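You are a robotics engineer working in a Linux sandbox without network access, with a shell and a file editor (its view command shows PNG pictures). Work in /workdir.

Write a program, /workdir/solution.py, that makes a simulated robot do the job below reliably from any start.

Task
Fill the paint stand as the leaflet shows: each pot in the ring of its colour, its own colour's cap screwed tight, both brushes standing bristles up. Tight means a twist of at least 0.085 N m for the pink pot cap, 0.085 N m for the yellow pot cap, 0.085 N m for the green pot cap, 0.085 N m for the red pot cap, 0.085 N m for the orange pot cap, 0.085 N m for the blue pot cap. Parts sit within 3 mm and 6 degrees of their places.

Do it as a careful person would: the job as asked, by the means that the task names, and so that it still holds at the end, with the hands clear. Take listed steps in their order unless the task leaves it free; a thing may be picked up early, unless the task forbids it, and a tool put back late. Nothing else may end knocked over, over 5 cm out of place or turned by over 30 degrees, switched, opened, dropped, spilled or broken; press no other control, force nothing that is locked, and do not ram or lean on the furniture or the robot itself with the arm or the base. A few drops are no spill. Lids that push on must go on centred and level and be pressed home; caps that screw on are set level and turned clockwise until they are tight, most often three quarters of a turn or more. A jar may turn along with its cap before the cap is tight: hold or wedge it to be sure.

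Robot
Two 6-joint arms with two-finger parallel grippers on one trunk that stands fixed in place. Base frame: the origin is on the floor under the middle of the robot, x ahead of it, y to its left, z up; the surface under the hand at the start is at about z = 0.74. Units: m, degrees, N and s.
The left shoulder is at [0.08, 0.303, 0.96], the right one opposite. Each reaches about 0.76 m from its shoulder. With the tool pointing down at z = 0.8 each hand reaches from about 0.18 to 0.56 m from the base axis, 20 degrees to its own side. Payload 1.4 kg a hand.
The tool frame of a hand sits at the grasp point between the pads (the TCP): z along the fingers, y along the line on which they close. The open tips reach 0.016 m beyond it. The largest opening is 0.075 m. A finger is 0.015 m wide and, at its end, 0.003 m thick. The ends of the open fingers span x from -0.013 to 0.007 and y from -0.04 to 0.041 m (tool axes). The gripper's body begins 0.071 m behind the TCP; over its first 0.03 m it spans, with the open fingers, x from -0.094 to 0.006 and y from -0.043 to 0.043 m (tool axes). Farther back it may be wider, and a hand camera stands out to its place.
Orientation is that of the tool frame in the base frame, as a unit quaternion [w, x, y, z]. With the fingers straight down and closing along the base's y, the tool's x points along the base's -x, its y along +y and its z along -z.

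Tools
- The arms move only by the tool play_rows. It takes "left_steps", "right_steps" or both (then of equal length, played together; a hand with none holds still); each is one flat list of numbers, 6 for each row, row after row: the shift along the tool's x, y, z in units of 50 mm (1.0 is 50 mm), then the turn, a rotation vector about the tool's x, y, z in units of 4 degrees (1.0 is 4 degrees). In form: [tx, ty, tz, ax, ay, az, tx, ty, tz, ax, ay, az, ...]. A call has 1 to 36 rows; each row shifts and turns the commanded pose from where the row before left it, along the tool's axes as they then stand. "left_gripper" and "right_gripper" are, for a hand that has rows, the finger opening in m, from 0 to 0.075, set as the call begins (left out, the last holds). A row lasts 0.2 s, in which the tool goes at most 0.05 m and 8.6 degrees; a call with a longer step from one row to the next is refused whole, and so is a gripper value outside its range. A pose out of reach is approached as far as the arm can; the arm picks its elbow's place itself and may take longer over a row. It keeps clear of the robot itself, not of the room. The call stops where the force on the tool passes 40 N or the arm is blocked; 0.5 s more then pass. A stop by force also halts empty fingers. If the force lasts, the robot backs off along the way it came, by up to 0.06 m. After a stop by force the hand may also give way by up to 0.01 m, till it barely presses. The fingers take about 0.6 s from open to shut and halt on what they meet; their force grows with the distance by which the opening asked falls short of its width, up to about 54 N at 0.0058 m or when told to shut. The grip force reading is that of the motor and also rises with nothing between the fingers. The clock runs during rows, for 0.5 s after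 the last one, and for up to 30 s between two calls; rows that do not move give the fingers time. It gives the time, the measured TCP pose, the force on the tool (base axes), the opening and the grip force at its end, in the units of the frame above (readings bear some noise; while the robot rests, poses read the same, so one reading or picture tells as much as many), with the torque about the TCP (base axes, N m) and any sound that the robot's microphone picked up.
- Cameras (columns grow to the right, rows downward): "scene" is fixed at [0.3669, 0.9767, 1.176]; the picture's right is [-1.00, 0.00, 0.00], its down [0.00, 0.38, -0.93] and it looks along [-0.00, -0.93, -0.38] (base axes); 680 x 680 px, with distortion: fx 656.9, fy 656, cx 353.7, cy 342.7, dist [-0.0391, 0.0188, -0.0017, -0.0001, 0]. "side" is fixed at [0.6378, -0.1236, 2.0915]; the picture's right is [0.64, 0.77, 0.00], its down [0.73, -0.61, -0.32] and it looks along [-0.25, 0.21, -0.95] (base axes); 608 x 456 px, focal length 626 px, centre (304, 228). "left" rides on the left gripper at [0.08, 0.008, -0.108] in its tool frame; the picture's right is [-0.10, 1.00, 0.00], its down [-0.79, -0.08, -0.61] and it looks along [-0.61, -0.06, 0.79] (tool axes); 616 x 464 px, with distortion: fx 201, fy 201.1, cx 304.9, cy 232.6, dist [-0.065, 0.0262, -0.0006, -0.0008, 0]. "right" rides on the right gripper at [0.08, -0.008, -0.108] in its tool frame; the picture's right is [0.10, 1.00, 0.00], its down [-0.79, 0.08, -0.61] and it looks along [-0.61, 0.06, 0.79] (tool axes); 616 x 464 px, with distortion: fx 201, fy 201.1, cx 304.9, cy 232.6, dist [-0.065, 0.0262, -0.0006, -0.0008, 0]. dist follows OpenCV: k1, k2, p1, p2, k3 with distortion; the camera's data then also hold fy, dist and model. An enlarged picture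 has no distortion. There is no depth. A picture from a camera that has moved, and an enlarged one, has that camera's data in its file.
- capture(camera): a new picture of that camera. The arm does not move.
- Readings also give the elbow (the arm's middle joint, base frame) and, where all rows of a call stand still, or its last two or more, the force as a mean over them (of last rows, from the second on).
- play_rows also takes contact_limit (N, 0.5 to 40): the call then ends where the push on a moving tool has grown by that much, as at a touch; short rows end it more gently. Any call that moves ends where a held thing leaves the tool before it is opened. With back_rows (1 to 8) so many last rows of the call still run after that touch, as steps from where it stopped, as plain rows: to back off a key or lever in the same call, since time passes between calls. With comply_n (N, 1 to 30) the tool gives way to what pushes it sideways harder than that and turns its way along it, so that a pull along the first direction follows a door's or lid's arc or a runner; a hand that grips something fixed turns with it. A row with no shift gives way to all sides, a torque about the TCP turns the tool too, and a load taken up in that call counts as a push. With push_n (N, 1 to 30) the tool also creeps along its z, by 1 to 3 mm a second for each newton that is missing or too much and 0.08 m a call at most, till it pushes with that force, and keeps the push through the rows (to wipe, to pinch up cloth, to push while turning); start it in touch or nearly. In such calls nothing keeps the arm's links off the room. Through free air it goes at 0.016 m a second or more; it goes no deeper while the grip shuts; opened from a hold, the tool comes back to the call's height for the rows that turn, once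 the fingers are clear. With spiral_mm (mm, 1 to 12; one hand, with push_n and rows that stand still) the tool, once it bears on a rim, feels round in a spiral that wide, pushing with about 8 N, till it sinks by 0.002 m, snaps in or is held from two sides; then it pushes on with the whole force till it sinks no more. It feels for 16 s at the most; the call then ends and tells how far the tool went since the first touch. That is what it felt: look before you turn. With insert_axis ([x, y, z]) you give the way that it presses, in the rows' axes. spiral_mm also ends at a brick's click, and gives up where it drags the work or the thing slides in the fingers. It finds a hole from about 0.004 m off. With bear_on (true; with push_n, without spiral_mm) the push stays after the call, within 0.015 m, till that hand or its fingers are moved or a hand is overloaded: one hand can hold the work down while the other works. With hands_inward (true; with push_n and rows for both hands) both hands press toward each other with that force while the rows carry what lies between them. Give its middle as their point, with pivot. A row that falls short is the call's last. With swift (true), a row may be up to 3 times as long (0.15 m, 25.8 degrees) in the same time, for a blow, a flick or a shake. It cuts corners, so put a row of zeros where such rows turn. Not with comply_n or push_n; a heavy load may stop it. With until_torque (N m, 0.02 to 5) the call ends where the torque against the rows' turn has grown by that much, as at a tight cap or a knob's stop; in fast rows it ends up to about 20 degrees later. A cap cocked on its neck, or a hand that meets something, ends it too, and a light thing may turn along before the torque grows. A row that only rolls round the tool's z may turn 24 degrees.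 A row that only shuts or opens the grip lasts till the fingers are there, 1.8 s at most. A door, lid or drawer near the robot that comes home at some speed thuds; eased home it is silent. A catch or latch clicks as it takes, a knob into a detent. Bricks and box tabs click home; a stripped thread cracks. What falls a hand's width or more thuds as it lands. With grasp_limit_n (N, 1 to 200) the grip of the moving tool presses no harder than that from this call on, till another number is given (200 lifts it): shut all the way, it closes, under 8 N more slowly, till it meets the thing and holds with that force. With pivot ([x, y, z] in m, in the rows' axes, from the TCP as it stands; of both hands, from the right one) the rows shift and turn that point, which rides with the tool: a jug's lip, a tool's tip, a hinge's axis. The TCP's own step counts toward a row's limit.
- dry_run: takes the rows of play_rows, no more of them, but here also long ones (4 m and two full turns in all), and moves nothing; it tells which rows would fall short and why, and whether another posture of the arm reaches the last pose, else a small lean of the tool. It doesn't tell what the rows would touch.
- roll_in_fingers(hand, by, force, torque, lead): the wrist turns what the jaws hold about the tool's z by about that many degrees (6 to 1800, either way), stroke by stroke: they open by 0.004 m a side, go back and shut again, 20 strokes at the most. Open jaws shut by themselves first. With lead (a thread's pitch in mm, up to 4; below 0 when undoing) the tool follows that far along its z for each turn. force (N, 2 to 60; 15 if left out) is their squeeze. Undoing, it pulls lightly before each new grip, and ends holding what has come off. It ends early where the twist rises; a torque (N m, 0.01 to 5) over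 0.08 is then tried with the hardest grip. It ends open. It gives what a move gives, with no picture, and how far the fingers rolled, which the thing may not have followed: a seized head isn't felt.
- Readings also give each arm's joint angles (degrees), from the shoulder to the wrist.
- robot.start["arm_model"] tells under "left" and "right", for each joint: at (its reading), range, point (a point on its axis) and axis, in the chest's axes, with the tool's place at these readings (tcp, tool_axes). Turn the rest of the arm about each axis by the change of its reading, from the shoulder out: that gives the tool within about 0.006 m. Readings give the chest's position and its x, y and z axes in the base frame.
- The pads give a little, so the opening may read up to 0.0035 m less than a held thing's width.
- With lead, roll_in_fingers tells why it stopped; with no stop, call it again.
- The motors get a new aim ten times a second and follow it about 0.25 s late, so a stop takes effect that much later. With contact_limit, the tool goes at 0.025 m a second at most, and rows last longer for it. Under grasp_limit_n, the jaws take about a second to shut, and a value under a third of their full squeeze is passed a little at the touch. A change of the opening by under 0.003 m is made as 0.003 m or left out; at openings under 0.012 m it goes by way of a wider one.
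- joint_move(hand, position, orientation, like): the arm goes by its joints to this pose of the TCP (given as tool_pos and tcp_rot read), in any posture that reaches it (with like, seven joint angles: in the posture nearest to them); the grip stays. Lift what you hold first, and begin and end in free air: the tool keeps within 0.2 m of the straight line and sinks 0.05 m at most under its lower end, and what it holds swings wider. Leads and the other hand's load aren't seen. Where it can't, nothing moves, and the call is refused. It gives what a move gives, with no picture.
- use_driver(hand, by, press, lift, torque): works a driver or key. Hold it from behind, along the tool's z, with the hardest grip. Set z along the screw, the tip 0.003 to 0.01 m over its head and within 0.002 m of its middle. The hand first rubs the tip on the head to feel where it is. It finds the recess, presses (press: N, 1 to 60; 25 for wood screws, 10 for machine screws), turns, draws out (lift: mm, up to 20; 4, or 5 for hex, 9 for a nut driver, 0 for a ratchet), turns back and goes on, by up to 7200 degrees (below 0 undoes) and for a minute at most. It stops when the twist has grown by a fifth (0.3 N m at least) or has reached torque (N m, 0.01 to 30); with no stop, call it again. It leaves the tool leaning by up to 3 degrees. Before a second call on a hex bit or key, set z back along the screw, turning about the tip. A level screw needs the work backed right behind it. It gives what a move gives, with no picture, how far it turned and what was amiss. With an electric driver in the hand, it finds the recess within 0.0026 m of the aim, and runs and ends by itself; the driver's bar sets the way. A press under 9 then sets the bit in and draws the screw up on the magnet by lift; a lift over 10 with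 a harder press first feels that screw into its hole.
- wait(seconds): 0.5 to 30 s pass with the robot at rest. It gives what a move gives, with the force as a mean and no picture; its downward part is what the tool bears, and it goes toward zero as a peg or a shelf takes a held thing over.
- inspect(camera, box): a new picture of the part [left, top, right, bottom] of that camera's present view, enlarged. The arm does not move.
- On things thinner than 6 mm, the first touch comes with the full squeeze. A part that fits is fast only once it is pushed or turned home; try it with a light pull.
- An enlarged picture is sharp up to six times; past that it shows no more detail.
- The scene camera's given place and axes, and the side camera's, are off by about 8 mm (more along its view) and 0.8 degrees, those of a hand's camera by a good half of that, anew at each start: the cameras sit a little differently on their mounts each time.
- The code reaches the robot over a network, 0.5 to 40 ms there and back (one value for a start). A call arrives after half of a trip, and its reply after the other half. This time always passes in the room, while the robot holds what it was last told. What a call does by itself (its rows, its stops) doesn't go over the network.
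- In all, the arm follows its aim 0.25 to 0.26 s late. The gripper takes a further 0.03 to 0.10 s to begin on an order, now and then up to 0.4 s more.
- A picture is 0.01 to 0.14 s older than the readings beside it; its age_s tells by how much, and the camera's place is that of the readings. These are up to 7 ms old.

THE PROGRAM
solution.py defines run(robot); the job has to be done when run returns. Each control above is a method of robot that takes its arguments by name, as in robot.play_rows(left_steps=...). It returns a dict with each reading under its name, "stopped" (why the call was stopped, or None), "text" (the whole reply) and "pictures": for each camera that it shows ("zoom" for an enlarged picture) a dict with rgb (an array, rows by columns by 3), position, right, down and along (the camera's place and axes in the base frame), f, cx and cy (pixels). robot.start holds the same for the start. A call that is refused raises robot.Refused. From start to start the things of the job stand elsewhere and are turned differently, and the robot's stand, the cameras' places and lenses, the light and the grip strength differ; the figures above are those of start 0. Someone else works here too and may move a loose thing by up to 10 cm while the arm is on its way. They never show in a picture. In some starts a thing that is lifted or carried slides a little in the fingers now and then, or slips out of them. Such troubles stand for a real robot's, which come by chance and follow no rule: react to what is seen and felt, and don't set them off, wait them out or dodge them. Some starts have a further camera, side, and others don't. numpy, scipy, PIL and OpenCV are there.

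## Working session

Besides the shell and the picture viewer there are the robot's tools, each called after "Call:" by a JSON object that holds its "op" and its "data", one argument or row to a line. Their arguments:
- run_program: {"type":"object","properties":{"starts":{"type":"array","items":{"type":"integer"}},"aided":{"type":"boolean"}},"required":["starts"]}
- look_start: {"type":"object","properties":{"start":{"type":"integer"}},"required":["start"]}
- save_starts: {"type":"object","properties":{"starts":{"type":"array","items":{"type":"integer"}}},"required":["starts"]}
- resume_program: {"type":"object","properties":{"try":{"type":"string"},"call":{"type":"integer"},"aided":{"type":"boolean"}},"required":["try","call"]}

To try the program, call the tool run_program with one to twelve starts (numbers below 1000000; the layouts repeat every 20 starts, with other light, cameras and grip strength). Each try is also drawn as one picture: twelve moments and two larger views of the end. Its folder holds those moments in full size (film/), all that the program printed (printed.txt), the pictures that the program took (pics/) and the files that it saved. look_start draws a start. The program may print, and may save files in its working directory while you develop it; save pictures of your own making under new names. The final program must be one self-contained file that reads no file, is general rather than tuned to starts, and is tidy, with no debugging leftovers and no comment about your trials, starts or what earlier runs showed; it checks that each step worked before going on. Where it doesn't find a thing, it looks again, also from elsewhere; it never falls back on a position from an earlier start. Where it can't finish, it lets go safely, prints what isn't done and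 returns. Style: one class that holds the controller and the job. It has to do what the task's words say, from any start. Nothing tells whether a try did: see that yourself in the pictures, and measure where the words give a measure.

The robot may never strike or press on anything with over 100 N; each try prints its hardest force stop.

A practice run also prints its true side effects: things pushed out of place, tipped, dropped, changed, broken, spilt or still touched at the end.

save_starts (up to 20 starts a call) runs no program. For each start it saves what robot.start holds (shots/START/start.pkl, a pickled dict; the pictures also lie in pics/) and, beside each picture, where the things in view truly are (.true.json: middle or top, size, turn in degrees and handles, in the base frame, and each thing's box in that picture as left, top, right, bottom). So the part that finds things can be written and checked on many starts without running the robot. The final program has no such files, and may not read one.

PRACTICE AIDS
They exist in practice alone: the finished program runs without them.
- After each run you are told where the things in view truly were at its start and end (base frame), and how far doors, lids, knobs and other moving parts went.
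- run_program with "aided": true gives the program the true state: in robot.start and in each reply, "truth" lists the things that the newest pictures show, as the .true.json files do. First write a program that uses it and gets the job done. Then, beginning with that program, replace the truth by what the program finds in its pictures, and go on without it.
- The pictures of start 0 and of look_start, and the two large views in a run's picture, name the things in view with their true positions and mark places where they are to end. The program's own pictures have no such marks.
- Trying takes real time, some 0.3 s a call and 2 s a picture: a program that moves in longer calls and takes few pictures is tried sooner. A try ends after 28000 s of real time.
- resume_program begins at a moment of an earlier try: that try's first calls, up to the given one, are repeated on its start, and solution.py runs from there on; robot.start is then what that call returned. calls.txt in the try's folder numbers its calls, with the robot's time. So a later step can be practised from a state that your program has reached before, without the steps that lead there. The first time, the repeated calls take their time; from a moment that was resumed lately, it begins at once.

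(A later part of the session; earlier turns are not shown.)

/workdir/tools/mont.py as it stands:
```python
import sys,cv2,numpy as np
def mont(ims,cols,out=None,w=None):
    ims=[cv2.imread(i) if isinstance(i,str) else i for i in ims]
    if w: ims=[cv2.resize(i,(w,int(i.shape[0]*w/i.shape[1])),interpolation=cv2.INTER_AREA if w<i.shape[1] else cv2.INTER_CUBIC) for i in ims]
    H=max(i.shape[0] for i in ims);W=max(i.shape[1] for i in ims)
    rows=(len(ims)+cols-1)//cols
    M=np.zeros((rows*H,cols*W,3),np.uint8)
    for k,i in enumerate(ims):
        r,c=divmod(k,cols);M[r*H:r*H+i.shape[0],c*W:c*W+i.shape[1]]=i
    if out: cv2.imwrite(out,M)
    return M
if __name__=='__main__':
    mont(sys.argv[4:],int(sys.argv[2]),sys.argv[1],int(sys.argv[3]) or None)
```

Call:
{"op": "run_program", "data": {
  "starts": [710,713,702,705,709,701,717,718,716,707,714,730],
  "aided": false
}}

```text
start 710: the program ran to its end; ended at 1403 s after 860 calls; force stops 0; side effects: none; picture: runs/064_start710/film.png
truly, at the start (base frame, m): paint stand middle [0.579, -0.087, 0.757], turned 20.0 degrees; pink paint pot middle [0.639, 0.258, 0.763], turned -52.0 degrees; yellow paint pot middle [0.482, 0.292, 0.763], turned -152.0 degrees; green paint pot middle [0.519, 0.223, 0.763], turned -94.0 degrees; red paint pot middle [0.62, 0.17, 0.763], turned -27.0 degrees; orange paint pot middle [0.463, 0.204, 0.763], turned -127.0 degrees; blue paint pot middle [0.56, 0.275, 0.763], turned -102.0 degrees; chubby brush middle [0.512, -0.407, 0.762], turned -90.0 degrees; chubby brush middle [0.512, -0.453, 0.762], turned -90.0 degrees; pink pot cap middle [0.449, -0.358, 0.751], turned -130.0 degrees; yellow pot cap middle [0.601, -0.359, 0.751], turned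 -50.0 degrees; green pot cap middle [0.509, -0.304, 0.751], turned -110.0 degrees; red pot cap middle [0.433, -0.303, 0.751], turned -150.0 degrees; orange pot cap middle [0.525, -0.358, 0.751], turned -90.0 degrees; blue pot cap middle [0.585, -0.305, 0.751], turned -70.0 degrees; pot tray middle [0.551, 0.231, 0.747], turned -102.0 degrees
truly, at the end (base frame, m): paint stand middle [0.579, -0.086, 0.757], turned 20.0 degrees; pink paint pot middle [0.507, -0.076, 0.779], turned 66.0 degrees; yellow paint pot middle [0.566, -0.055, 0.779], turned -38.0 degrees; green paint pot middle [0.628, -0.033, 0.779], turned -106.0 degrees; red paint pot middle [0.531, -0.14, 0.779], turned 111.0 degrees; orange paint pot middle [0.591, -0.118, 0.779], turned 19.0 degrees; blue paint pot middle [0.651, -0.097, 0.779], turned 18.0 degrees; chubby brush middle [0.453, -0.096, 0.815], turned -40.0 degrees; chubby brush middle [0.682, -0.013, 0.815], turned -30.0 degrees; pink pot cap middle [0.507, -0.076, 0.794], turned 134.0 degrees; yellow pot cap middle [0.566, -0.055, 0.794], turned -154.0 degrees; green pot cap middle [0.628, -0.033, 0.796], turned 145.0 degrees; red pot cap middle [0.531, -0.14, 0.794], turned 76.0 degrees; orange pot cap middle [0.591, -0.118, 0.794], turned 150.0 degrees; blue pot cap middle [0.651, -0.097, 0.794], turned 157.0 degrees; cap tray middle [0.517, -0.369, 0.75], turned -91.0 degrees
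The paint stand is filled.

start 713: the program ran to its end; ended at 1491 s after 859 calls; force stops 0; side effects: none; picture: runs/064_start713/film.png
truly, at the start (base frame, m): paint stand middle [0.571, -0.017, 0.757], turned -78.0 degrees; pink paint pot middle [0.579, 0.327, 0.763], turned -41.0 degrees; yellow paint pot middle [0.42, 0.33, 0.763], turned -141.0 degrees; green paint pot middle [0.486, 0.261, 0.763], turned -23.0 degrees; red paint pot middle [0.577, 0.237, 0.763], turned -16.0 degrees; orange paint pot middle [0.417, 0.24, 0.763], turned -116.0 degrees; blue paint pot middle [0.499, 0.328, 0.763], turned -91.0 degrees; chubby brush middle [0.464, -0.352, 0.762], turned -93.0 degrees; chubby brush middle [0.461, -0.398, 0.762], turned -93.0 degrees; pink pot cap middle [0.403, -0.3, 0.751], turned -133.0 degrees; yellow pot cap middle [0.555, -0.309, 0.751], turned -53.0 degrees; green pot cap middle [0.466, -0.249, 0.751], turned -113.0 degrees; red pot cap middle [0.39, -0.245, 0.751], turned -153.0 degrees; orange pot cap middle [0.479, -0.304, 0.751], turned -93.0 degrees; blue pot cap middle [0.542, -0.254, 0.751], turned -73.0 degrees; cap tray middle [0.47, -0.318, 0.75], turned -93.0 degrees
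truly, at the end (base frame, m): paint stand middle [0.573, -0.016, 0.757], turned -78.0 degrees; pink paint pot middle [0.592, 0.054, 0.779], turned 96.0 degrees; yellow paint pot middle [0.606, -0.009, 0.779], turned -64.0 degrees; green paint pot middle [0.619, -0.072, 0.779], turned 101.0 degrees; red paint pot middle [0.526, 0.04, 0.779], turned 130.0 degrees; orange paint pot middle [0.54, -0.023, 0.779], turned 24.0 degrees; blue paint pot middle [0.553, -0.086, 0.779], turned 22.0 degrees; chubby brush middle [0.58, 0.11, 0.815], turned -17.0 degrees; chubby brush middle [0.631, -0.128, 0.815], turned -108.0 degrees; pink pot cap middle [0.592, 0.054, 0.794], turned 107.0 degrees; yellow pot cap middle [0.606, -0.009, 0.794], turned 167.0 degrees; green pot cap middle [0.619, -0.072, 0.794], turned 129.0 degrees; red pot cap middle [0.526, 0.04, 0.794], turned 81.0 degrees; orange pot cap middle [0.54, -0.023, 0.794], turned -158.0 degrees; blue pot cap middle [0.553, -0.086, 0.794], turned 155.0 degrees; cap tray middle [0.47, -0.317, 0.75], turned -93.0 degrees
The paint stand is filled.

start 702: the program ran to its end; ended at 1535 s after 847 calls; force stops 0; side effects: none; picture: runs/064_start702/film.png
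truly, at the start (base frame, m): paint stand middle [0.534, -0.04, 0.757], turned 13.0 degrees; pink paint pot middle [0.597, 0.34, 0.763], turned -36.0 degrees; yellow paint pot middle [0.438, 0.328, 0.763], turned -136.0 degrees; green paint pot middle [0.509, 0.258, 0.763], turned 117.0 degrees; red paint pot middle [0.604, 0.25, 0.763], turned -11.0 degrees; orange paint pot middle [0.444, 0.238, 0.763], turned -111.0 degrees; blue paint pot middle [0.495, 0.331, 0.763], turned 20.0 degrees; chubby brush middle [0.531, -0.35, 0.762], turned -90.0 degrees; chubby brush middle [0.531, -0.396, 0.762], turned -90.0 degrees; pink pot cap middle [0.467, -0.301, 0.751], turned -130.0 degrees; yellow pot cap middle [0.619, -0.301, 0.751], turned -50.0 degrees; green pot cap middle [0.527, -0.247, 0.751], turned -110.0 degrees; red pot cap middle [0.451, -0.247, 0.751], turned -150.0 degrees; orange pot cap middle [0.543, -0.301, 0.751], turned -90.0 degrees; blue pot cap middle [0.603, -0.247, 0.751], turned -70.0 degrees; pot tray middle [0.521, 0.289, 0.747], turned -86.0 degrees
truly, at the end (base frame, m): paint stand middle [0.536, -0.04, 0.757], turned 13.0 degrees; pink paint pot middle [0.466, -0.02, 0.779], turned -9.0 degrees; yellow paint pot middle [0.529, -0.007, 0.779], turned 0.0 degrees; green paint pot middle [0.59, 0.008, 0.779], turned -134.0 degrees; red paint pot middle [0.481, -0.086, 0.779], turned 121.0 degrees; orange paint pot middle [0.543, -0.073, 0.779], turned -147.0 degrees; blue paint pot middle [0.606, -0.058, 0.779], turned 154.0 degrees; chubby brush middle [0.409, -0.033, 0.815], turned -43.0 degrees; chubby brush middle [0.647, 0.021, 0.815], turned -34.0 degrees; pink pot cap middle [0.466, -0.02, 0.794], turned 41.0 degrees; yellow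 pot cap middle [0.529, -0.007, 0.794], turned -142.0 degrees; green pot cap middle [0.59, 0.008, 0.794], turned 101.0 degrees; red pot cap middle [0.481, -0.086, 0.794], turned 75.0 degrees; orange pot cap middle [0.543, -0.073, 0.794], turned -27.0 degrees; blue pot cap middle [0.606, -0.058, 0.794], turned 176.0 degrees; cap tray middle [0.535, -0.314, 0.75], turned -90.0 degrees
Setback: the orange cap does not get tight
The paint stand is filled.

start 705: the program ran to its end; ended at 1483 s after 904 calls; force stops 0; side effects: none; picture: runs/064_start705/film.png
truly, at the start (base frame, m): paint stand middle [0.571, -0.091, 0.757], turned 160.0 degrees; pink paint pot middle [0.583, 0.3, 0.763], turned -22.0 degrees; yellow paint pot middle [0.431, 0.251, 0.763], turned -122.0 degrees; green paint pot middle [0.553, 0.209, 0.763], turned 57.0 degrees; red paint pot middle [0.611, 0.215, 0.763], turned 3.0 degrees; orange paint pot middle [0.459, 0.165, 0.763], turned -97.0 degrees; blue paint pot middle [0.507, 0.275, 0.763], turned -72.0 degrees; chubby brush middle [0.51, -0.396, 0.762], turned -88.0 degrees; chubby brush middle [0.511, -0.442, 0.762], turned -88.0 degrees; pink pot cap middle [0.444, -0.349, 0.751], turned -128.0 degrees; yellow pot cap middle [0.596, -0.344, 0.751], turned -48.0 degrees; green pot cap middle [0.503, -0.293, 0.751], turned -108.0 degrees; red pot cap middle [0.427, -0.295, 0.751], turned -148.0 degrees; orange pot cap middle [0.52, -0.347, 0.751], turned -88.0 degrees; blue pot cap middle [0.579, -0.291, 0.751], turned -68.0 degrees; cap tray middle [0.513, -0.361, 0.75], turned -88.0 degrees
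truly, at the end (base frame, m): paint stand middle [0.572, -0.09, 0.757], turned 160.0 degrees; pink paint pot middle [0.621, -0.143, 0.779], turned 87.0 degrees; yellow paint pot middle [0.56, -0.122, 0.779], turned -3.0 degrees; green paint pot middle [0.501, -0.1, 0.779], turned -170.0 degrees; red paint pot middle [0.644, -0.08, 0.779], turned 150.0 degrees; orange paint pot middle [0.583, -0.059, 0.779], turned 16.0 degrees; blue paint pot middle [0.523, -0.036, 0.779], turned 60.0 degrees; chubby brush middle [0.675, -0.163, 0.815], turned -92.0 degrees; chubby brush middle [0.446, -0.081, 0.815], turned -42.0 degrees; pink pot cap middle [0.621, -0.143, 0.794], turned 123.0 degrees; yellow pot cap middle [0.56, -0.122, 0.794], turned -156.0 degrees; green pot cap middle [0.501, -0.1, 0.794], turned 142.0 degrees; red pot cap middle [0.644, -0.08, 0.794], turned 91.0 degrees; orange pot cap middle [0.583, -0.059, 0.794], turned 158.0 degrees; blue pot cap middle [0.523, -0.036, 0.794], turned 165.0 degrees; cap tray middle [0.513, -0.361, 0.75], turned -88.0 degrees
The paint stand is filled.

start 709: the program ran to its end; ended at 1475 s after 849 calls; force stops 0; side effects: none; picture: runs/064_start709/film.png
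truly, at the start (base frame, m): paint stand middle [0.575, 0.038, 0.757], turned -24.0 degrees; pink paint pot middle [0.606, 0.385, 0.763], turned -32.0 degrees; yellow paint pot middle [0.447, 0.362, 0.763], turned -132.0 degrees; green paint pot middle [0.533, 0.274, 0.763], turned -15.0 degrees; red paint pot middle [0.618, 0.296, 0.763], turned -7.0 degrees; orange paint pot middle [0.46, 0.273, 0.763], turned -107.0 degrees; blue paint pot middle [0.526, 0.338, 0.763], turned 112.0 degrees; chubby brush middle [0.53, -0.295, 0.762], turned -87.0 degrees; chubby brush middle [0.532, -0.341, 0.762], turned -87.0 degrees; pink pot cap middle [0.464, -0.249, 0.751], turned -127.0 degrees; yellow pot cap middle [0.616, -0.242, 0.751], turned -47.0 degrees; green pot cap middle [0.521, -0.192, 0.751], turned -107.0 degrees; red pot cap middle [0.445, -0.195, 0.751], turned -147.0 degrees; orange pot cap middle [0.54, -0.245, 0.751], turned -87.0 degrees; blue pot cap middle [0.597, -0.189, 0.751], turned -67.0 degrees; pot tray middle [0.533, 0.329, 0.747], turned -82.0 degrees
truly, at the end (base frame, m): paint stand middle [0.576, 0.037, 0.757], turned -24.0 degrees; pink paint pot middle [0.533, 0.094, 0.779], turned 2.0 degrees; yellow paint pot middle [0.59, 0.069, 0.779], turned -3.0 degrees; green paint pot middle [0.648, 0.043, 0.779], turned 144.0 degrees; red paint pot middle [0.504, 0.032, 0.779], turned 139.0 degrees; orange paint pot middle [0.562, 0.007, 0.779], turned 35.0 degrees; blue paint pot middle [0.622, -0.02, 0.779], turned -158.0 degrees; chubby brush middle [0.478, 0.118, 0.815], turned -20.0 degrees; chubby brush middle [0.701, 0.018, 0.815], turned -36.0 degrees; pink pot cap middle [0.533, 0.094, 0.794], turned 45.0 degrees; yellow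 pot cap middle [0.59, 0.069, 0.794], turned -139.0 degrees; green pot cap middle [0.648, 0.043, 0.794], turned 161.0 degrees; red pot cap middle [0.504, 0.032, 0.794], turned 83.0 degrees; orange pot cap middle [0.562, 0.007, 0.794], turned 177.0 degrees; blue pot cap middle [0.622, -0.02, 0.794], turned 115.0 degrees; blue plug middle [0.627, -0.537, 0.746], turned -90.0 degrees
The paint stand is filled.

start 701: the program ran to its end; ended at 1369 s after 808 calls; force stops 0; side effects: none; picture: runs/064_start701/film.png
truly, at the start (base frame, m): paint stand middle [0.54, 0.043, 0.757], turned -169.0 degrees; pink paint pot middle [0.61, 0.348, 0.763], turned -42.0 degrees; yellow paint pot middle [0.45, 0.353, 0.763], turned -142.0 degrees; green paint pot middle [0.522, 0.297, 0.763], turned -78.0 degrees; red paint pot middle [0.607, 0.258, 0.763], turned -17.0 degrees; orange paint pot middle [0.448, 0.263, 0.763], turned -117.0 degrees; blue paint pot middle [0.53, 0.35, 0.763], turned -92.0 degrees; chubby brush middle [0.531, -0.3, 0.762], turned -90.0 degrees; chubby brush middle [0.531, -0.346, 0.762], turned -90.0 degrees; pink pot cap middle [0.467, -0.251, 0.751], turned -130.0 degrees; yellow pot cap middle [0.619, -0.251, 0.751], turned -50.0 degrees; green pot cap middle [0.527, -0.197, 0.751], turned -110.0 degrees; red pot cap middle [0.451, -0.197, 0.751], turned -150.0 degrees; orange pot cap middle [0.543, -0.251, 0.751], turned -90.0 degrees; blue pot cap middle [0.603, -0.197, 0.751], turned -70.0 degrees; cap tray middle [0.535, -0.265, 0.75], turned -90.0 degrees
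truly, at the end (base frame, m): paint stand middle [0.541, 0.043, 0.757], turned -169.0 degrees; pink paint pot middle [0.61, 0.021, 0.779], turned 138.0 degrees; yellow paint pot middle [0.547, 0.009, 0.779], turned -11.0 degrees; green paint pot middle [0.484, -0.003, 0.779], turned 24.0 degrees; red paint pot middle [0.597, 0.089, 0.779], turned 136.0 degrees; orange paint pot middle [0.534, 0.077, 0.779], turned 24.0 degrees; blue paint pot middle [0.472, 0.064, 0.779], turned 47.0 degrees; chubby brush middle [0.667, 0.032, 0.815], turned -34.0 degrees; chubby brush middle [0.428, -0.014, 0.815], turned -38.0 degrees; pink pot cap middle [0.61, 0.021, 0.794], turned -169.0 degrees; yellow pot cap middle [0.547, 0.009, 0.794], turned 143.0 degrees; green pot cap middle [0.484, -0.003, 0.794], turned 166.0 degrees; red pot cap middle [0.597, 0.089, 0.794], turned 86.0 degrees; orange pot cap middle [0.534, 0.077, 0.794], turned 167.0 degrees; blue pot cap middle [0.472, 0.064, 0.794], turned 177.0 degrees; green plug middle [0.627, -0.503, 0.746], turned -90.0 degrees
The paint stand is filled.

start 717: the program ran to its end; ended at 1337 s after 819 calls; force stops 0; side effects: none; picture: runs/064_start717/film.png
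truly, at the start (base frame, m): paint stand middle [0.532, 0.113, 0.757], turned -92.0 degrees; pink paint pot middle [0.576, 0.479, 0.763], turned -31.0 degrees; yellow paint pot middle [0.418, 0.453, 0.763], turned -131.0 degrees; green paint pot middle [0.508, 0.413, 0.763], turned 130.0 degrees; red paint pot middle [0.591, 0.39, 0.763], turned -6.0 degrees; orange paint pot middle [0.433, 0.364, 0.763], turned -106.0 degrees; blue paint pot middle [0.497, 0.466, 0.763], turned -81.0 degrees; chubby brush middle [0.485, -0.202, 0.762], turned -93.0 degrees; chubby brush middle [0.483, -0.248, 0.762], turned -93.0 degrees; pink pot cap middle [0.423, -0.15, 0.751], turned -133.0 degrees; yellow pot cap middle [0.575, -0.157, 0.751], turned -53.0 degrees; green pot cap middle [0.486, -0.099, 0.751], turned -113.0 degrees; red pot cap middle [0.41, -0.096, 0.751], turned -153.0 degrees; orange pot cap middle [0.499, -0.154, 0.751], turned -93.0 degrees; blue pot cap middle [0.561, -0.102, 0.751], turned -73.0 degrees; green plug middle [0.577, -0.403, 0.746], turned -90.0 degrees
truly, at the end (base frame, m): paint stand middle [0.533, 0.112, 0.757], turned -92.0 degrees; pink paint pot middle [0.569, 0.176, 0.779], turned 109.0 degrees; yellow paint pot middle [0.568, 0.112, 0.779], turned -7.0 degrees; green paint pot middle [0.565, 0.048, 0.779], turned -144.0 degrees; red paint pot middle [0.502, 0.178, 0.779], turned 140.0 degrees; orange paint pot middle [0.5, 0.113, 0.779], turned 30.0 degrees; blue paint pot middle [0.498, 0.049, 0.779], turned 30.0 degrees; chubby brush middle [0.57, 0.233, 0.815], turned -4.0 degrees; chubby brush middle [0.564, -0.01, 0.815], turned 3.0 degrees; pink pot cap middle [0.569, 0.176, 0.794], turned 113.0 degrees; yellow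 pot cap middle [0.568, 0.112, 0.794], turned -142.0 degrees; green pot cap middle [0.565, 0.048, 0.794], turned 111.0 degrees; red pot cap middle [0.502, 0.178, 0.794], turned 89.0 degrees; orange pot cap middle [0.5, 0.113, 0.794], turned 137.0 degrees; blue pot cap middle [0.498, 0.049, 0.794], turned 146.0 degrees; pot tray middle [0.504, 0.422, 0.747], turned -81.0 degrees
Setback: the blue cap is not seen well
The paint stand is filled.

start 718: the program ran to its end; ended at 1288 s after 773 calls; force stops 0; side effects: none; picture: runs/064_start718/film.png
truly, at the start (base frame, m): paint stand middle [0.509, -0.078, 0.757], turned -99.0 degrees; pink paint pot middle [0.561, 0.293, 0.763], turned -27.0 degrees; yellow paint pot middle [0.405, 0.258, 0.763], turned -127.0 degrees; green paint pot middle [0.514, 0.205, 0.763], turned 110.0 degrees; red paint pot middle [0.581, 0.205, 0.763], turned -2.0 degrees; orange paint pot middle [0.425, 0.17, 0.763], turned -102.0 degrees; blue paint pot middle [0.472, 0.278, 0.763], turned -6.0 degrees; chubby brush middle [0.472, -0.404, 0.762], turned -91.0 degrees; chubby brush middle [0.472, -0.45, 0.762], turned -91.0 degrees; pink pot cap middle [0.409, -0.354, 0.751], turned -131.0 degrees; yellow pot cap middle [0.561, -0.356, 0.751], turned -51.0 degrees; green pot cap middle [0.47, -0.301, 0.751], turned -111.0 degrees; red pot cap middle [0.394, -0.3, 0.751], turned -151.0 degrees; orange pot cap middle [0.485, -0.355, 0.751], turned -91.0 degrees; blue pot cap middle [0.546, -0.302, 0.751], turned -71.0 degrees; cap tray middle [0.477, -0.369, 0.75], turned -91.0 degrees
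truly, at the end (base frame, m): paint stand middle [0.51, -0.077, 0.757], turned -99.0 degrees; pink paint pot middle [0.554, -0.018, 0.779], turned 118.0 degrees; yellow paint pot middle [0.544, -0.081, 0.779], turned -5.0 degrees; green paint pot middle [0.534, -0.145, 0.779], turned -114.0 degrees; red paint pot middle [0.486, -0.008, 0.779], turned 124.0 degrees; orange paint pot middle [0.477, -0.071, 0.779], turned 49.0 degrees; blue paint pot middle [0.466, -0.134, 0.779], turned 122.0 degrees; chubby brush middle [0.562, 0.039, 0.815], turned -24.0 degrees; chubby brush middle [0.524, -0.203, 0.815], turned -107.0 degrees; pink pot cap middle [0.554, -0.018, 0.794], turned 155.0 degrees; yellow pot cap middle [0.544, -0.081, 0.794], turned -153.0 degrees; green pot cap middle [0.534, -0.145, 0.794], turned 133.0 degrees; red pot cap middle [0.486, -0.008, 0.794], turned 91.0 degrees; orange pot cap middle [0.477, -0.071, 0.794], turned 153.0 degrees; blue pot cap middle [0.466, -0.134, 0.794], turned 158.0 degrees; cap tray middle [0.477, -0.366, 0.75], turned -91.0 degrees
Setback: the yellow pot is not seen well
The paint stand is filled.

start 716: the program ran to its end; ended at 1317 s after 774 calls; force stops 0; side effects: none; picture: runs/064_start716/film.png
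truly, at the start (base frame, m): paint stand middle [0.328, -0.01, 0.757], turned -149.0 degrees; pink paint pot middle [0.415, 0.307, 0.763], turned -47.0 degrees; yellow paint pot middle [0.256, 0.325, 0.763], turned -147.0 degrees; green paint pot middle [0.344, 0.257, 0.763], turned -55.0 degrees; red paint pot middle [0.405, 0.217, 0.763], turned -22.0 degrees; orange paint pot middle [0.246, 0.236, 0.763], turned -122.0 degrees; blue paint pot middle [0.336, 0.316, 0.763], turned -97.0 degrees; chubby brush middle [0.328, -0.35, 0.762], turned -86.0 degrees; chubby brush middle [0.331, -0.396, 0.762], turned -86.0 degrees; pink pot cap middle [0.26, -0.306, 0.751], turned -126.0 degrees; yellow pot cap middle [0.412, -0.295, 0.751], turned -46.0 degrees; green pot cap middle [0.316, -0.248, 0.751], turned -106.0 degrees; red pot cap middle [0.24, -0.254, 0.751], turned -146.0 degrees; orange pot cap middle [0.336, -0.301, 0.751], turned -86.0 degrees; blue pot cap middle [0.391, -0.242, 0.751], turned -66.0 degrees; cap tray middle [0.329, -0.315, 0.75], turned -86.0 degrees
truly, at the end (base frame, m): paint stand middle [0.328, -0.01, 0.757], turned -149.0 degrees; pink paint pot middle [0.402, -0.006, 0.779], turned 88.0 degrees; yellow paint pot middle [0.347, -0.039, 0.779], turned -107.0 degrees; green paint pot middle [0.291, -0.071, 0.779], turned 113.0 degrees; red paint pot middle [0.366, 0.053, 0.779], turned 128.0 degrees; orange paint pot middle [0.311, 0.02, 0.779], turned 104.0 degrees; blue paint pot middle [0.255, -0.013, 0.779], turned 6.0 degrees; chubby brush middle [0.45, 0.024, 0.815], turned -10.0 degrees; chubby brush middle [0.241, -0.102, 0.815], turned 0.0 degrees; pink pot cap middle [0.402, -0.006, 0.794], turned -164.0 degrees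; yellow pot cap middle [0.347, -0.039, 0.794], turned -146.0 degrees; green pot cap middle [0.291, -0.071, 0.794], turned -155.0 degrees; red pot cap middle [0.366, 0.053, 0.794], turned 24.0 degrees; orange pot cap middle [0.311, 0.02, 0.794], turned -164.0 degrees; blue pot cap middle [0.255, -0.013, 0.794], turned -159.0 degrees; green plug middle [0.427, -0.527, 0.746], turned -90.0 degrees
The paint stand is filled.

start 707: the program ran to its end; ended at 1328 s after 808 calls; force stops 0; side effects: none; picture: runs/064_start707/film.png
truly, at the start (base frame, m): paint stand middle [0.451, -0.024, 0.757], turned -21.0 degrees; pink paint pot middle [0.512, 0.343, 0.763], turned -36.0 degrees; yellow paint pot middle [0.353, 0.331, 0.763], turned -136.0 degrees; green paint pot middle [0.454, 0.236, 0.763], turned -65.0 degrees; red paint pot middle [0.519, 0.254, 0.763], turned -11.0 degrees; orange paint pot middle [0.359, 0.241, 0.763], turned -111.0 degrees; blue paint pot middle [0.45, 0.323, 0.763], turned 121.0 degrees; chubby brush middle [0.438, -0.353, 0.762], turned -88.0 degrees; chubby brush middle [0.44, -0.399, 0.762], turned -88.0 degrees; pink pot cap middle [0.373, -0.306, 0.751], turned -128.0 degrees; yellow pot cap middle [0.525, -0.302, 0.751], turned -48.0 degrees; green pot cap middle [0.431, -0.251, 0.751], turned -108.0 degrees; red pot cap middle [0.355, -0.253, 0.751], turned -148.0 degrees; orange pot cap middle [0.449, -0.304, 0.751], turned -88.0 degrees; blue pot cap middle [0.507, -0.248, 0.751], turned -68.0 degrees; pot tray middle [0.436, 0.292, 0.747], turned -86.0 degrees
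truly, at the end (base frame, m): paint stand middle [0.452, -0.024, 0.757], turned -21.0 degrees; pink paint pot middle [0.405, 0.03, 0.779], turned 83.0 degrees; yellow paint pot middle [0.465, 0.008, 0.779], turned -12.0 degrees; green paint pot middle [0.524, -0.015, 0.779], turned -38.0 degrees; red paint pot middle [0.381, -0.034, 0.779], turned 120.0 degrees; orange paint pot middle [0.441, -0.056, 0.779], turned 46.0 degrees; blue paint pot middle [0.5, -0.078, 0.779], turned -112.0 degrees; chubby brush middle [0.35, 0.051, 0.815], turned -35.0 degrees; chubby brush middle [0.578, -0.036, 0.815], turned -28.0 degrees; pink pot cap middle [0.405, 0.03, 0.794], turned 124.0 degrees; yellow pot cap middle [0.465, 0.008, 0.794], turned -140.0 degrees; green pot cap middle [0.524, -0.015, 0.794], turned 44.0 degrees; red pot cap middle [0.381, -0.034, 0.794], turned 86.0 degrees; orange pot cap middle [0.441, -0.056, 0.794], turned 161.0 degrees; blue pot cap middle [0.5, -0.078, 0.794], turned 159.0 degrees; green plug middle [0.527, -0.527, 0.746], turned -90.0 degrees
Setback: the green pot slipped out of the fingers
The paint stand is filled.

start 714: the program ran to its end; ended at 1274 s after 773 calls; force stops 0; side effects: none; picture: runs/064_start714/film.png
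truly, at the start (base frame, m): paint stand middle [0.482, -0.02, 0.757], turned 97.0 degrees; pink paint pot middle [0.437, 0.357, 0.763], turned -25.0 degrees; yellow paint pot middle [0.282, 0.314, 0.763], turned -125.0 degrees; green paint pot middle [0.383, 0.249, 0.763], turned -50.0 degrees; red paint pot middle [0.46, 0.27, 0.763], turned 0.0 degrees; orange paint pot middle [0.306, 0.228, 0.763], turned -100.0 degrees; blue paint pot middle [0.386, 0.308, 0.763], turned 88.0 degrees; chubby brush middle [0.362, -0.356, 0.762], turned -86.0 degrees; chubby brush middle [0.365, -0.402, 0.762], turned -86.0 degrees; pink pot cap middle [0.294, -0.312, 0.751], turned -126.0 degrees; yellow pot cap middle [0.446, -0.301, 0.751], turned -46.0 degrees; green pot cap middle [0.35, -0.254, 0.751], turned -106.0 degrees; red pot cap middle [0.275, -0.259, 0.751], turned -146.0 degrees; orange pot cap middle [0.37, -0.307, 0.751], turned -86.0 degrees; blue pot cap middle [0.426, -0.249, 0.751], turned -66.0 degrees; pot tray middle [0.371, 0.292, 0.747], turned -75.0 degrees
truly, at the end (base frame, m): paint stand middle [0.483, -0.02, 0.757], turned 97.0 degrees; pink paint pot middle [0.458, -0.087, 0.779], turned 86.0 degrees; yellow paint pot middle [0.45, -0.023, 0.779], turned -42.0 degrees; green paint pot middle [0.442, 0.039, 0.779], turned 127.0 degrees; red paint pot middle [0.525, -0.079, 0.779], turned 125.0 degrees; orange paint pot middle [0.517, -0.015, 0.779], turned -11.0 degrees; blue paint pot middle [0.51, 0.048, 0.779], turned -149.0 degrees; chubby brush middle [0.464, -0.146, 0.815], turned 3.0 degrees; chubby brush middle [0.434, 0.096, 0.815], turned -93.0 degrees; pink pot cap middle [0.458, -0.087, 0.794], turned 139.0 degrees; yellow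 pot cap middle [0.45, -0.023, 0.794], turned -141.0 degrees; green pot cap middle [0.442, 0.039, 0.794], turned 160.0 degrees; red pot cap middle [0.525, -0.079, 0.794], turned 30.0 degrees; orange pot cap middle [0.517, -0.015, 0.794], turned 59.0 degrees; blue pot cap middle [0.51, 0.048, 0.794], turned 155.0 degrees; yellow plug middle [0.477, 0.513, 0.746], turned -90.0 degrees
Setback: the purple brush slipped out of the fingers
The paint stand is filled.

start 730: the program ran to its end; ended at 1372 s after 812 calls; force stops 0; side effects: none; picture: runs/064_start730/film.png
truly, at the start (base frame, m): paint stand middle [0.579, -0.087, 0.757], turned 20.0 degrees; pink paint pot middle [0.639, 0.259, 0.763], turned -52.0 degrees; yellow paint pot middle [0.482, 0.292, 0.763], turned -152.0 degrees; green paint pot middle [0.519, 0.223, 0.763], turned -94.0 degrees; red paint pot middle [0.62, 0.171, 0.763], turned -27.0 degrees; orange paint pot middle [0.463, 0.204, 0.763], turned -127.0 degrees; blue paint pot middle [0.56, 0.275, 0.763], turned -102.0 degrees; chubby brush middle [0.513, -0.407, 0.762], turned -90.0 degrees; chubby brush middle [0.512, -0.453, 0.762], turned -90.0 degrees; pink pot cap middle [0.449, -0.357, 0.751], turned -130.0 degrees; yellow pot cap middle [0.601, -0.359, 0.751], turned -50.0 degrees; green pot cap middle [0.509, -0.304, 0.751], turned -110.0 degrees; red pot cap middle [0.433, -0.303, 0.751], turned -150.0 degrees; orange pot cap middle [0.525, -0.358, 0.751], turned -90.0 degrees; blue pot cap middle [0.585, -0.304, 0.751], turned -70.0 degrees; cap tray middle [0.517, -0.372, 0.75], turned -90.0 degrees
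truly, at the end (base frame, m): paint stand middle [0.579, -0.086, 0.757], turned 20.0 degrees; pink paint pot middle [0.507, -0.076, 0.779], turned 78.0 degrees; yellow paint pot middle [0.567, -0.054, 0.779], turned -15.0 degrees; green paint pot middle [0.627, -0.032, 0.779], turned -160.0 degrees; red paint pot middle [0.531, -0.139, 0.779], turned 113.0 degrees; orange paint pot middle [0.591, -0.118, 0.779], turned 5.0 degrees; blue paint pot middle [0.651, -0.096, 0.779], turned 13.0 degrees; chubby brush middle [0.453, -0.096, 0.815], turned -43.0 degrees; chubby brush middle [0.682, -0.013, 0.815], turned -31.0 degrees; pink pot cap middle [0.507, -0.076, 0.794], turned 131.0 degrees; yellow pot cap middle [0.567, -0.054, 0.794], turned -152.0 degrees; green pot cap middle [0.627, -0.032, 0.796], turned 116.0 degrees; red pot cap middle [0.531, -0.139, 0.794], turned 74.0 degrees; orange pot cap middle [0.591, -0.118, 0.794], turned 143.0 degrees; blue pot cap middle [0.651, -0.096, 0.794], turned 149.0 degrees; cap tray middle [0.517, -0.372, 0.75], turned -90.0 degrees
The paint stand is filled.
```

```bash
cd /workdir; sed -n 1460,1790p solution.py
```

```text
        self.check_stand(part.hand)
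        self.measure_held(part)
        self.carry(part, [self.on_stand(corner, -0.004)], heading)
        self.let_go(part)

    def put_aside(self, part):
        """Sets a part that is not getting home down on a free place, in a posture that the grasp allows."""
        hand, size = part.hand, LENGTH[part.kind]
        corners = [self.on_stand(corner, 0) for corner in FREE_CORNERS if part.kind != "brush"]
        leans = {"pot": (0, 90, -90, 180), "cap": (0, 180), "brush": (90, -90)}[part.kind]
        places = [place for place in self.emptied + corners if self.vacant(place, part)]
        part.tried.append(min(grasps(part.kind), key=lambda grasp: abs(grasp[1] - self.held_grasp(part)[1]))[0])
        for lean, turn, place in product(leans, (0, 90), places):
            axis = rot_z(bearing(hand, place) + turn * DEG) @ rot_y(lean * DEG) @ UP
            foot = place - axis * size / 2 + UP * (RADIUS[part.kind] if abs(lean) == 90 else size / 2)
            heading = self.stance(hand, part, foot, axis, self.held_grasp(part))[1]
            if heading is not None:
                self.travel(hand, *self.carry_pose(part, foot + 0.04 * UP, axis, heading))
                self.carry(part, [foot], heading, axis)
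                self.let_go(part)
                return
        raise Setback(f"there is no free place for the {part.name}")

    def bring_over(self, part):
        """Brings a pot or brush over its place, and gives the hand's heading there."""
        hand, heading = part.hand, self.heading_at(part, self.on_stand(part.home))
        p, R = self.carry_pose(part, self.on_stand(part.home) + HOVER, UP, heading)
        short = p - 0.13 * facing(heading) + 0.025 * UP
        if self.marks_in_view(hand, p, R) < 3 and self.room(hand, part, short, R)[1] > 0:
            self.travel(hand, short, R)
            self.sight(hand, part.home)
        self.travel(hand, *self.carry_pose(part, self.on_stand(part.home) + HOVER, UP, heading))
        self.check_stand(hand, part.home)
        self.measure_held(part)
        return heading

    def depth(self, part):
        return STAND_Z - self.held_pose(part.hand)[0][2]

    def seat(self, part, heading, aside=NO_FORCE):
        """Pushes a part that has entered its place to the bottom; tells whether it got there."""
        seated = self.carry_pose(part, self.on_stand(part.home) + aside, UP, heading)
        self.move(part.hand, [(*seated, force * -UP) for force in (0, 3, 3, 1)])
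        return self.depth(part) > -0.66 * part.home[2]

    def insert_pot(self, pot):
        """Puts a pot into its well. Where it meets the rim, that shows just how it sits in the fingers."""
        hand, heading = pot.hand, self.bring_over(pot)
        for attempt, beyond in enumerate(np.outer([0, 0, 1.5, -1.5, 3, -3], MM * facing(heading))):
            self.carry(pot, [self.on_stand(pot.home, 0.012)], heading)
            self.sight(hand, pot.home)
            if not attempt:
                self.measure_held(pot)
            feet = [self.on_stand(pot.home, height) + beyond for height in (0.003, -0.012)]
            self.carry(pot, feet, heading, speed=0.02)
            if self.depth(pot) < 0.006:
                self.sight(hand, pot.home)
                self.measure_held(pot, STAND_Z)
            elif self.seat(pot, heading, beyond):
                pot.spot = pot.home
                return self.confirm(pot, self.let_go(pot))
        self.carry(pot, [self.on_stand(pot.home, 0.02)], heading)
        raise Setback(f"the {pot.name} does not go in")

    def insert_brush(self, brush):
        """Lines a brush up over its hole, lowers it, and lets go only once it is seen to be in."""
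        heading, watched = self.bring_over(brush), self.watch(brush)

        def miss():
            """How far the brush's axis passes from the middle of the hole's mouth."""
            self.measure_across(brush, watched)
            foot, axis = self.held_pose(brush.hand)
            return foot + axis * self.depth(brush) / axis[2] - self.on_stand(brush.home, 0)

        self.measure_across(brush, watched)
        for _ in range(4):
            aside = np.zeros(3)
            for _ in range(6):
                self.carry(brush, [self.on_stand(brush.home, height) + aside for height in (0.016, 0.009)], heading)
                off = miss()
                if norm(off) < MM:
                    break
                aside = aside - 0.3 * off
            self.shift(brush.hand, (self.depth(brush) - 0.011) * UP, 0.02)
            if norm(miss()) < (2 if watched else 4) * MM and self.depth(brush) > 3 * MM:
                if self.seat(brush, heading) and norm(miss()) < 4 * MM:
                    brush.spot = brush.home
                    return self.confirm(brush, self.let_go(brush))
            self.shift(brush.hand, (self.depth(brush) + 0.02) * UP)
            self.measure_across(brush, watched)
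        raise Setback(f"the {brush.name} does not go in")

    def examine(self, part, hand):
        """Looks at a part that was put in its place, and gives how far it stands above its seat."""
        self.check_stand(hand, part.home)
        found = self.measure(hand, part, self.on_stand(part.spot), UP, (1.2, 1.2, 5))
        if found is None:
            part.misses += 1
            if part.misses % 3 == 0:
                part.spot = part.foot = None
            raise Setback(f"the {part.name} is not seen in its place")
        offset = self.in_stand_frame(found[0]) - part.home
        if norm(offset[:2]) > 4 * MM or offset[2] > 6.5 * MM or found[1][2] < np.cos(6 * DEG):
            part.spot, part.foot = None, found[0]
            raise Setback(f"the {part.name} does not stand in its place")
        part.spot = np.r_[part.home[:2] + offset[:2], part.spot[2]]
        return offset[2]

    def confirm(self, part, hand=None):
        """Checks that a part is home, with a hand that is over it or else from a new side."""
        if hand is None:
            hand, grasp, heading = self.best_stance(part, grasps(part.kind))
            self.travel(hand, *grasp_pose(self.on_stand(part.home) + 0.045 * UP, UP, *grasp, heading))
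        if self.examine(part, hand) > 2 * MM and part.kind == "cap":
            part.tight = False
            raise Setback(f"the {part.name} is not screwed down")
        part.done = True

    # ------------------------------------------------------------ caps

    def start_cap(self, cap):
        """Hooks a cap's low edge over the neck, then slides and levels it till it sinks onto the thread."""
        hand, heading = cap.hand, self.heading_at(cap, self.on_stand(cap.home), 15 * DEG)
        pot, low = self.pot_of(cap), -facing(heading)
        leaning, first = rot(np.cross(UP, low) * HOOK_TILT) @ UP, heading + 15 * DEG
        self.travel(hand, *self.carry_pose(cap, self.on_stand(pot.spot, RIM + 0.035), leaning, first))
        aim = HOOK_OFFSET * low
        for _ in range(6):
            self.check_stand(hand)
            found = self.measure(hand, pot, pot.foot, UP, (1.5, 1.5, 0.2), DEG)
            if found is not None:
                pot.spot = np.r_[self.in_stand_frame(found[0])[:2], pot.home[2]]
            self.measure_held(cap)
            self.carry(cap, [self.on_stand(pot.spot, RIM + 0.012) + aim], first, leaning)
            self.sight(hand)
            rim = self.on_stand(pot.spot, RIM)
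            self.carry(cap, [rim + aim + lift * UP for lift in (0.003, -0.005)], first, leaning, 0.02)
            self.sight(hand)
            rim = self.on_stand(pot.spot, RIM)
            self.measure_held(cap, rim[2])
            offset = self.held_pose(hand)[0] - rim
            aim = aim + np.clip(0.6 * (HOOK_OFFSET * low - offset), -MM, MM) * [1, 1, 0]
            stops = [(offset, leaning, 0, 0), (0 * low, leaning, 15, 1.5),
                     (-0.003 * UP, UP, 25, 0.5), (-0.006 * UP, UP, 30, 0)]
            self.move(hand, [(*self.carry_pose(cap, rim + way, axis, first - turn * DEG), -4 * UP - push * low)
                             for way, axis, turn, push in stops], 0.01)
            self.sight(hand)
            if self.held_pose(hand)[0][2] < rim[2] - 3.5 * MM:
                self.move(hand, [(*self.pose(hand), -UP)])
                cap.spot = np.r_[pot.spot[:2], THREAD_START]
                return self.let_go(cap)
            self.carry(cap, [rim + 0.004 * UP], heading)
            self.carry(cap, [rim + 0.035 * UP], first, leaning)
        raise Setback(f"the {cap.name} does not sink onto its neck")

    def turn_range(self, hand, cap, grasp, heading):
        """The headings between which the hand can turn a cap, from the leftmost to the rightmost."""
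        ends = []
        for side in (1, -1):
            end = heading + side * 25 * DEG
            for turn in heading + side * np.arange(30, 51, 5) * DEG:
                if self.room(hand, cap, *grasp_pose(cap.foot, UP, *grasp, turn))[1] < 0.005:
                    break
                end = turn
            ends.append(end)
        return ends

    def stroke(self, hand, stops):
        """Grips a cap and turns it while it wedges the pot in its well. Gives the twist at the end."""
        force = -PRESS_FORCE * UP + WEDGE_FORCE * facing(bearing(hand, stops[0][0]))
        try:
            if abs(self.grip(hand, 0) - 2 * RADIUS["cap"] + MM) > 2 * MM:
                raise Setback("the fingers did not shut on the cap")
            if not self.move(hand, [(p, R, force) for p, R in stops]):
                raise Setback("the hand was stopped while it turned the cap")
            twist = self.now[hand + "_torque"][2]
            self.move(hand, [(*stops[-1], -UP)])
            return twist
        finally:
            self.grip(hand, OPENING["cap"])

    def screw(self, cap):
        """Turns a cap down in strokes, till two have ended with the twist of a tight cap."""
        hand, grasp, heading = self.best_stance(cap, [(0.006, tilt) for _, tilt in grasps("cap")], 25 * DEG)
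        first, last = self.turn_range(hand, cap, grasp, heading)

        def arc(start, end, lift=0.0):
            turns = np.linspace(start, end, int(abs(end - start) / (6 * DEG)) + 2)
            return [grasp_pose(self.on_stand(cap.spot) + lift * UP, UP, *grasp, turn) for turn in turns]

        def swing(start, end, lift=0.0):
            self.move(hand, [(*stop, NO_FORCE) for stop in arc(start, end, lift)])

        self.travel(hand, *arc(heading, heading, 0.033)[0])
        self.grip(hand, OPENING["cap"])
        self.examine(cap, hand)
        # The hand learns both ends of its swing above the cap before it comes down round it.
        for start, end, lift in ((heading, last, 0.025), (last, first, 0.025), (first, first, 0)):
            swing(start, end, lift)
            self.sight(hand)
        twists = []
        while not cap.tight and len(twists) * (first - last) < MOST_TURN:
            swing(last if twists else first, first)
            twists.append(self.stroke(hand, arc(first, last)))
            cap.spot[2] = max(cap.spot[2] - (first - last) / (2 * np.pi) * PITCH, SEAT["cap"])
            cap.tight = len(twists) * (first - last) > LEAST_TURN and sorted(twists)[-2] > TIGHT + ROLL_FRICTION
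        swing(last, heading)
        self.shift(hand, 0.035 * UP)
        if not cap.tight:
            raise Setback(f"the {cap.name} does not get tight")
        self.confirm(cap, hand)

    # ------------------------------------------------------------ from hand to hand

    def meeting(self, part, grasp):
        """Where a part is best passed on to this grasp: its foot and axis, and each hand's heading."""
        ways = ((part.hand, self.held_grasp(part)), (other(part.hand), grasp))
        sides = np.sign([BASE[hand][1] for hand, _ in ways])

        def unpack(v):
            return np.array([0.36, 0, 0.96]) + 0.15 * v[:3], rot(np.r_[v[3:5], 0]) @ UP, v[5:] - 1.4 * sides

        def cost(v):
            foot, axis, headings = unpack(v)
            margins, balls = [(foot[2] - 0.9) * 10 + 0.4, (foot[0] - 0.3) * 10 + 0.4], []
            for (hand, way), heading, side in zip(ways, headings, sides):
                p, R = grasp_pose(foot, axis, *way, heading)
                balls.append(hand_balls(p, R, OPENING[part.kind]))
                margins += [0.2 - side * R[1, 2], (balls[-1][:, 0].min() - BEAM_X) * 10]
                for q in (inverse(hand, p - back * R[:, 2], R, -np.pi) for back in (0, 0.07)):
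                    margins += [-2] if q is None else [*(q - JOINT_RANGE[:, 0]), *(JOINT_RANGE[:, 1] - q), q[2] - 0.6]
            margins.append(gap_between(*balls) * 20)
            return np.exp(-8 * np.array(margins)).sum() + 0.01 * v @ v + 0.08 * v[2] ** 2

        guesses = np.random.default_rng(0).normal(size=(1500, 7)) * [0.3, 0.3, 0.3, 0.8, 0.8, 1.5, 1.5]
        best = min((minimize(cost, guess, method="Powell", options={"xtol": 0.02, "ftol": 0.01})
                    for guess in sorted(guesses, key=cost)[:4]), key=lambda fit: fit.fun)
        if best.fun > 2:
            raise Setback(f"the {part.name} cannot be passed on")
        return unpack(best.x)

    def hand_over(self, part, grasp):
        """Passes a part to the other hand in the air."""
        giver, taker = part.hand, other(part.hand)
        foot, axis, headings = self.meeting(part, grasp)
        self.travel(giver, *self.carry_pose(part, foot, axis, headings[0]))
        self.measure_held(part)
        part.foot, part.axis = self.held_pose(giver)
        p, R = grasp_pose(part.foot, part.axis, *grasp, headings[1])
        self.grip(taker, OPENING[part.kind])
        self.travel(taker, p - 0.07 * R[:, 2], R)
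        self.close_in(part, taker, grasp, headings[1], -R[:, 2], (0.03, 0))
        self.clasp(part, taker)
        part.onward.pop(0)
        self.grip(giver, OPENING[part.kind])
        self.shift(giver, -0.07 * self.pose(giver)[1][:, 2])
        self.park(giver)
        self.measure_held(part)

    # ------------------------------------------------------------ the job

    def advance(self, part):
        """Takes the next step with a part."""
        if not self.stand_found:
            self.find_stand()
        elif part.spot is not None:
            (self.confirm if part.tight else self.screw)(part)
        elif part.foot is None:
            if not any(self.search(hand, [part], part) for hand in self.finders(part)):
                raise Setback(f"the {part.name} is not found")
        elif not part.hand:
            self.take(part)
        elif part.onward:
            stage, where = part.onward[0]
            (self.hand_over if stage == "pass" else self.set_down)(part, where)
        else:
            {"pot": self.insert_pot, "cap": self.start_cap, "brush": self.insert_brush}[part.kind](part)

    def attempt(self, step, *arguments):
        """Takes a step and tells whether it went without a setback."""
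        try:
            step(*arguments)
        except (Setback, ValueError, self.robot.Refused) as trouble:
            print(f"Setback: {trouble}")
            return False
        return True

    def complete(self, part):
        """Works on a part till it is in its place, with another approach after each setback,
        and with a new grasp after three of them in a row."""
        self.setbacks = in_hand = 0
        for _ in range(45):
            failed = not self.attempt(self.put_aside if in_hand == 3 else self.advance, part)
            self.setbacks, in_hand = self.setbacks + failed, in_hand + failed if part.hand else 0
            if part.done or self.setbacks > 15:
                break
        if part.hand:
            self.attempt(self.put_aside, part)
        return part.done

    def finders(self, part):
        return HANDS if part.kind == "pot" else HANDS[::-1]

    def prepare(self):
        """Learns where the cameras, the stand and the parts are."""
        for hand in HANDS:
            self.park(hand)
        for hand in HANDS:
            if not self.find_fingertips(hand):
                any(self.find_fingertips(hand) for _ in self.lookouts(hand))
        self.find_stand()
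        for hand in HANDS:
            self.search(hand, [part for part in self.parts if self.finders(part)[0] == hand])

    def work(self):
        """Does the job, takes the hands away and says what is not done."""
        while self.setbacks < 3 and not self.attempt(self.prepare):
            self.setbacks += 1
        for part in self.parts:
            if self.stand_found and not any(map(self.load, HANDS)) and (part.kind != "cap" or self.pot_of(part).done):
                self.complete(part)
        for hand in HANDS:
            self.attempt(self.park, hand)
        undone = [part.name for part in self.parts if not part.done]
        print(f"Not done: {', '.join(undone)}." if undone else "The paint stand is filled.")


def run(robot):
    PaintStandJob(robot).work()
```

```bash
cd /workdir; ls runs/064_start710 runs/064_start710/film | head -40; wc -l runs/064_start710/calls.txt; grep -n "green" runs/06[23]_start610/*.txt | head -20; cat tools/pv.py; cat exp/e18.py
```

```text
runs/064_start710:
calls.txt
film
film.png
pics
printed.txt
solution.py

runs/064_start710/film:
00_0s.png
01_52s.png
02_93s.png
03_155s.png
04_218s.png
05_339s.png
06_481s.png
07_700s.png
08_821s.png
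09_1017s.png
10_1190s.png
11_1403s.png
860 runs/064_start710/calls.txt
runs/063_start610/log.txt:38:NOTICE 78 left ['blue pot', 'green pot', 'orange pot', 'yellow pot']
runs/063_start610/log.txt:40:NOTICE 80 left ['blue pot', 'green pot', 'orange pot', 'yellow pot']
runs/063_start610/log.txt:43:NOTICE 84 left ['green pot', 'yellow pot', 'blue pot', 'red pot', 'pink pot', 'orange pot']
runs/063_start610/log.txt:50:NOTICE 94 right ['pink cap', 'red cap', 'green cap', 'blue cap', 'orange cap', 'yellow cap', 'purple brush', 'purple brush']
runs/063_start610/log.txt:52:===== green pot
runs/063_start610/log.txt:53:ROUTE green pot 6.5 left 0.024 45 -1 []
runs/063_start610/log.txt:56:NOTICE 100 left ['orange pot', 'blue pot', 'green pot']
runs/063_start610/log.txt:57:MEASURE 101 green pot (10, 10, 6) (array([ 1. , -1.3,  0.7]), np.float64(1.0)) 
runs/063_start610/log.txt:59:MEASURE 103 green pot (10, 10, 6) (array([1.3, 1.7, 1.1]), np.float64(1.0)) 
runs/063_start610/log.txt:61:CLASP 105 green pot 0.0307
runs/063_start610/log.txt:62:MEASURE 107 green pot (5, 5, 5) (array([-1.4, -0. ,  1.5]), np.float64(0.6)) 
runs/063_start610/log.txt:65:MEASURE 111 green pot (5, 5, 5) (array([-0.1,  0.3,  0.1]), np.float64(0.2)) 
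runs/063_start610/log.txt:67:MEASURE 114 green pot (5, 5, 5) (array([ 0.2, -0.1, -0.1]), np.float64(0.2)) 
runs/063_start610/log.txt:71:MEASURE 120 green pot (1.2, 1.2, 5) (array([-0.1, -0.5,  0.2]), np.float64(0.0)) 
runs/063_start610/log.txt:72:EXAMINE 120 green pot [-0.2 -0.5  0.2] 0.0
runs/063_start610/log.txt:73:TRUE green pot [-0.8 -0.6  0. ] 0 seen [-0.2 -0.5  0. ]
import sys,glob,cv2,os
sys.path.insert(0,'/workdir/tools')
from mont import mont
# pv.py RUN cols width n n n... (or a-b): the program's own pictures by call number
def pics(run):
    fs=sorted((f for f in glob.glob(f'/workdir/runs/{run}/pics/*.png') if not os.path.basename(f).startswith('000')),key=lambda f:int(os.path.basename(f).split('_')[0]))
    ns=[int(l.split()[0]) for l in open(f'/workdir/runs/{run}/calls.txt') if 'inspect' in l or 'capture' in l]
    return dict(zip(ns,fs))
if __name__=='__main__':
    P=pics(sys.argv[1]);ims=[];ns=[]
    for a in sys.argv[4:]:
        ns+=[n for n in P if int(a.split('-')[0])<=n<=int(a.split('-')[-1])]
    for n in ns:
        im=cv2.imread(P[n]); cv2.putText(im,str(n),(5,40),0,1.3,(255,255,255),3);ims.append(im)
    mont(ims,int(sys.argv[2]),'/workdir/v/a.png',int(sys.argv[3]) or None)
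def run(robot):
    say = quiet(); j = PaintStandJob(Spy(robot)); record(j); j.patience = 20
    s = int(os.getcwd().split('start')[-1])
    j.prepare(); rest_of_job(j, say, {610: 4, 613: 9, 602: 10, 608: 4}.get(s, 14))
```

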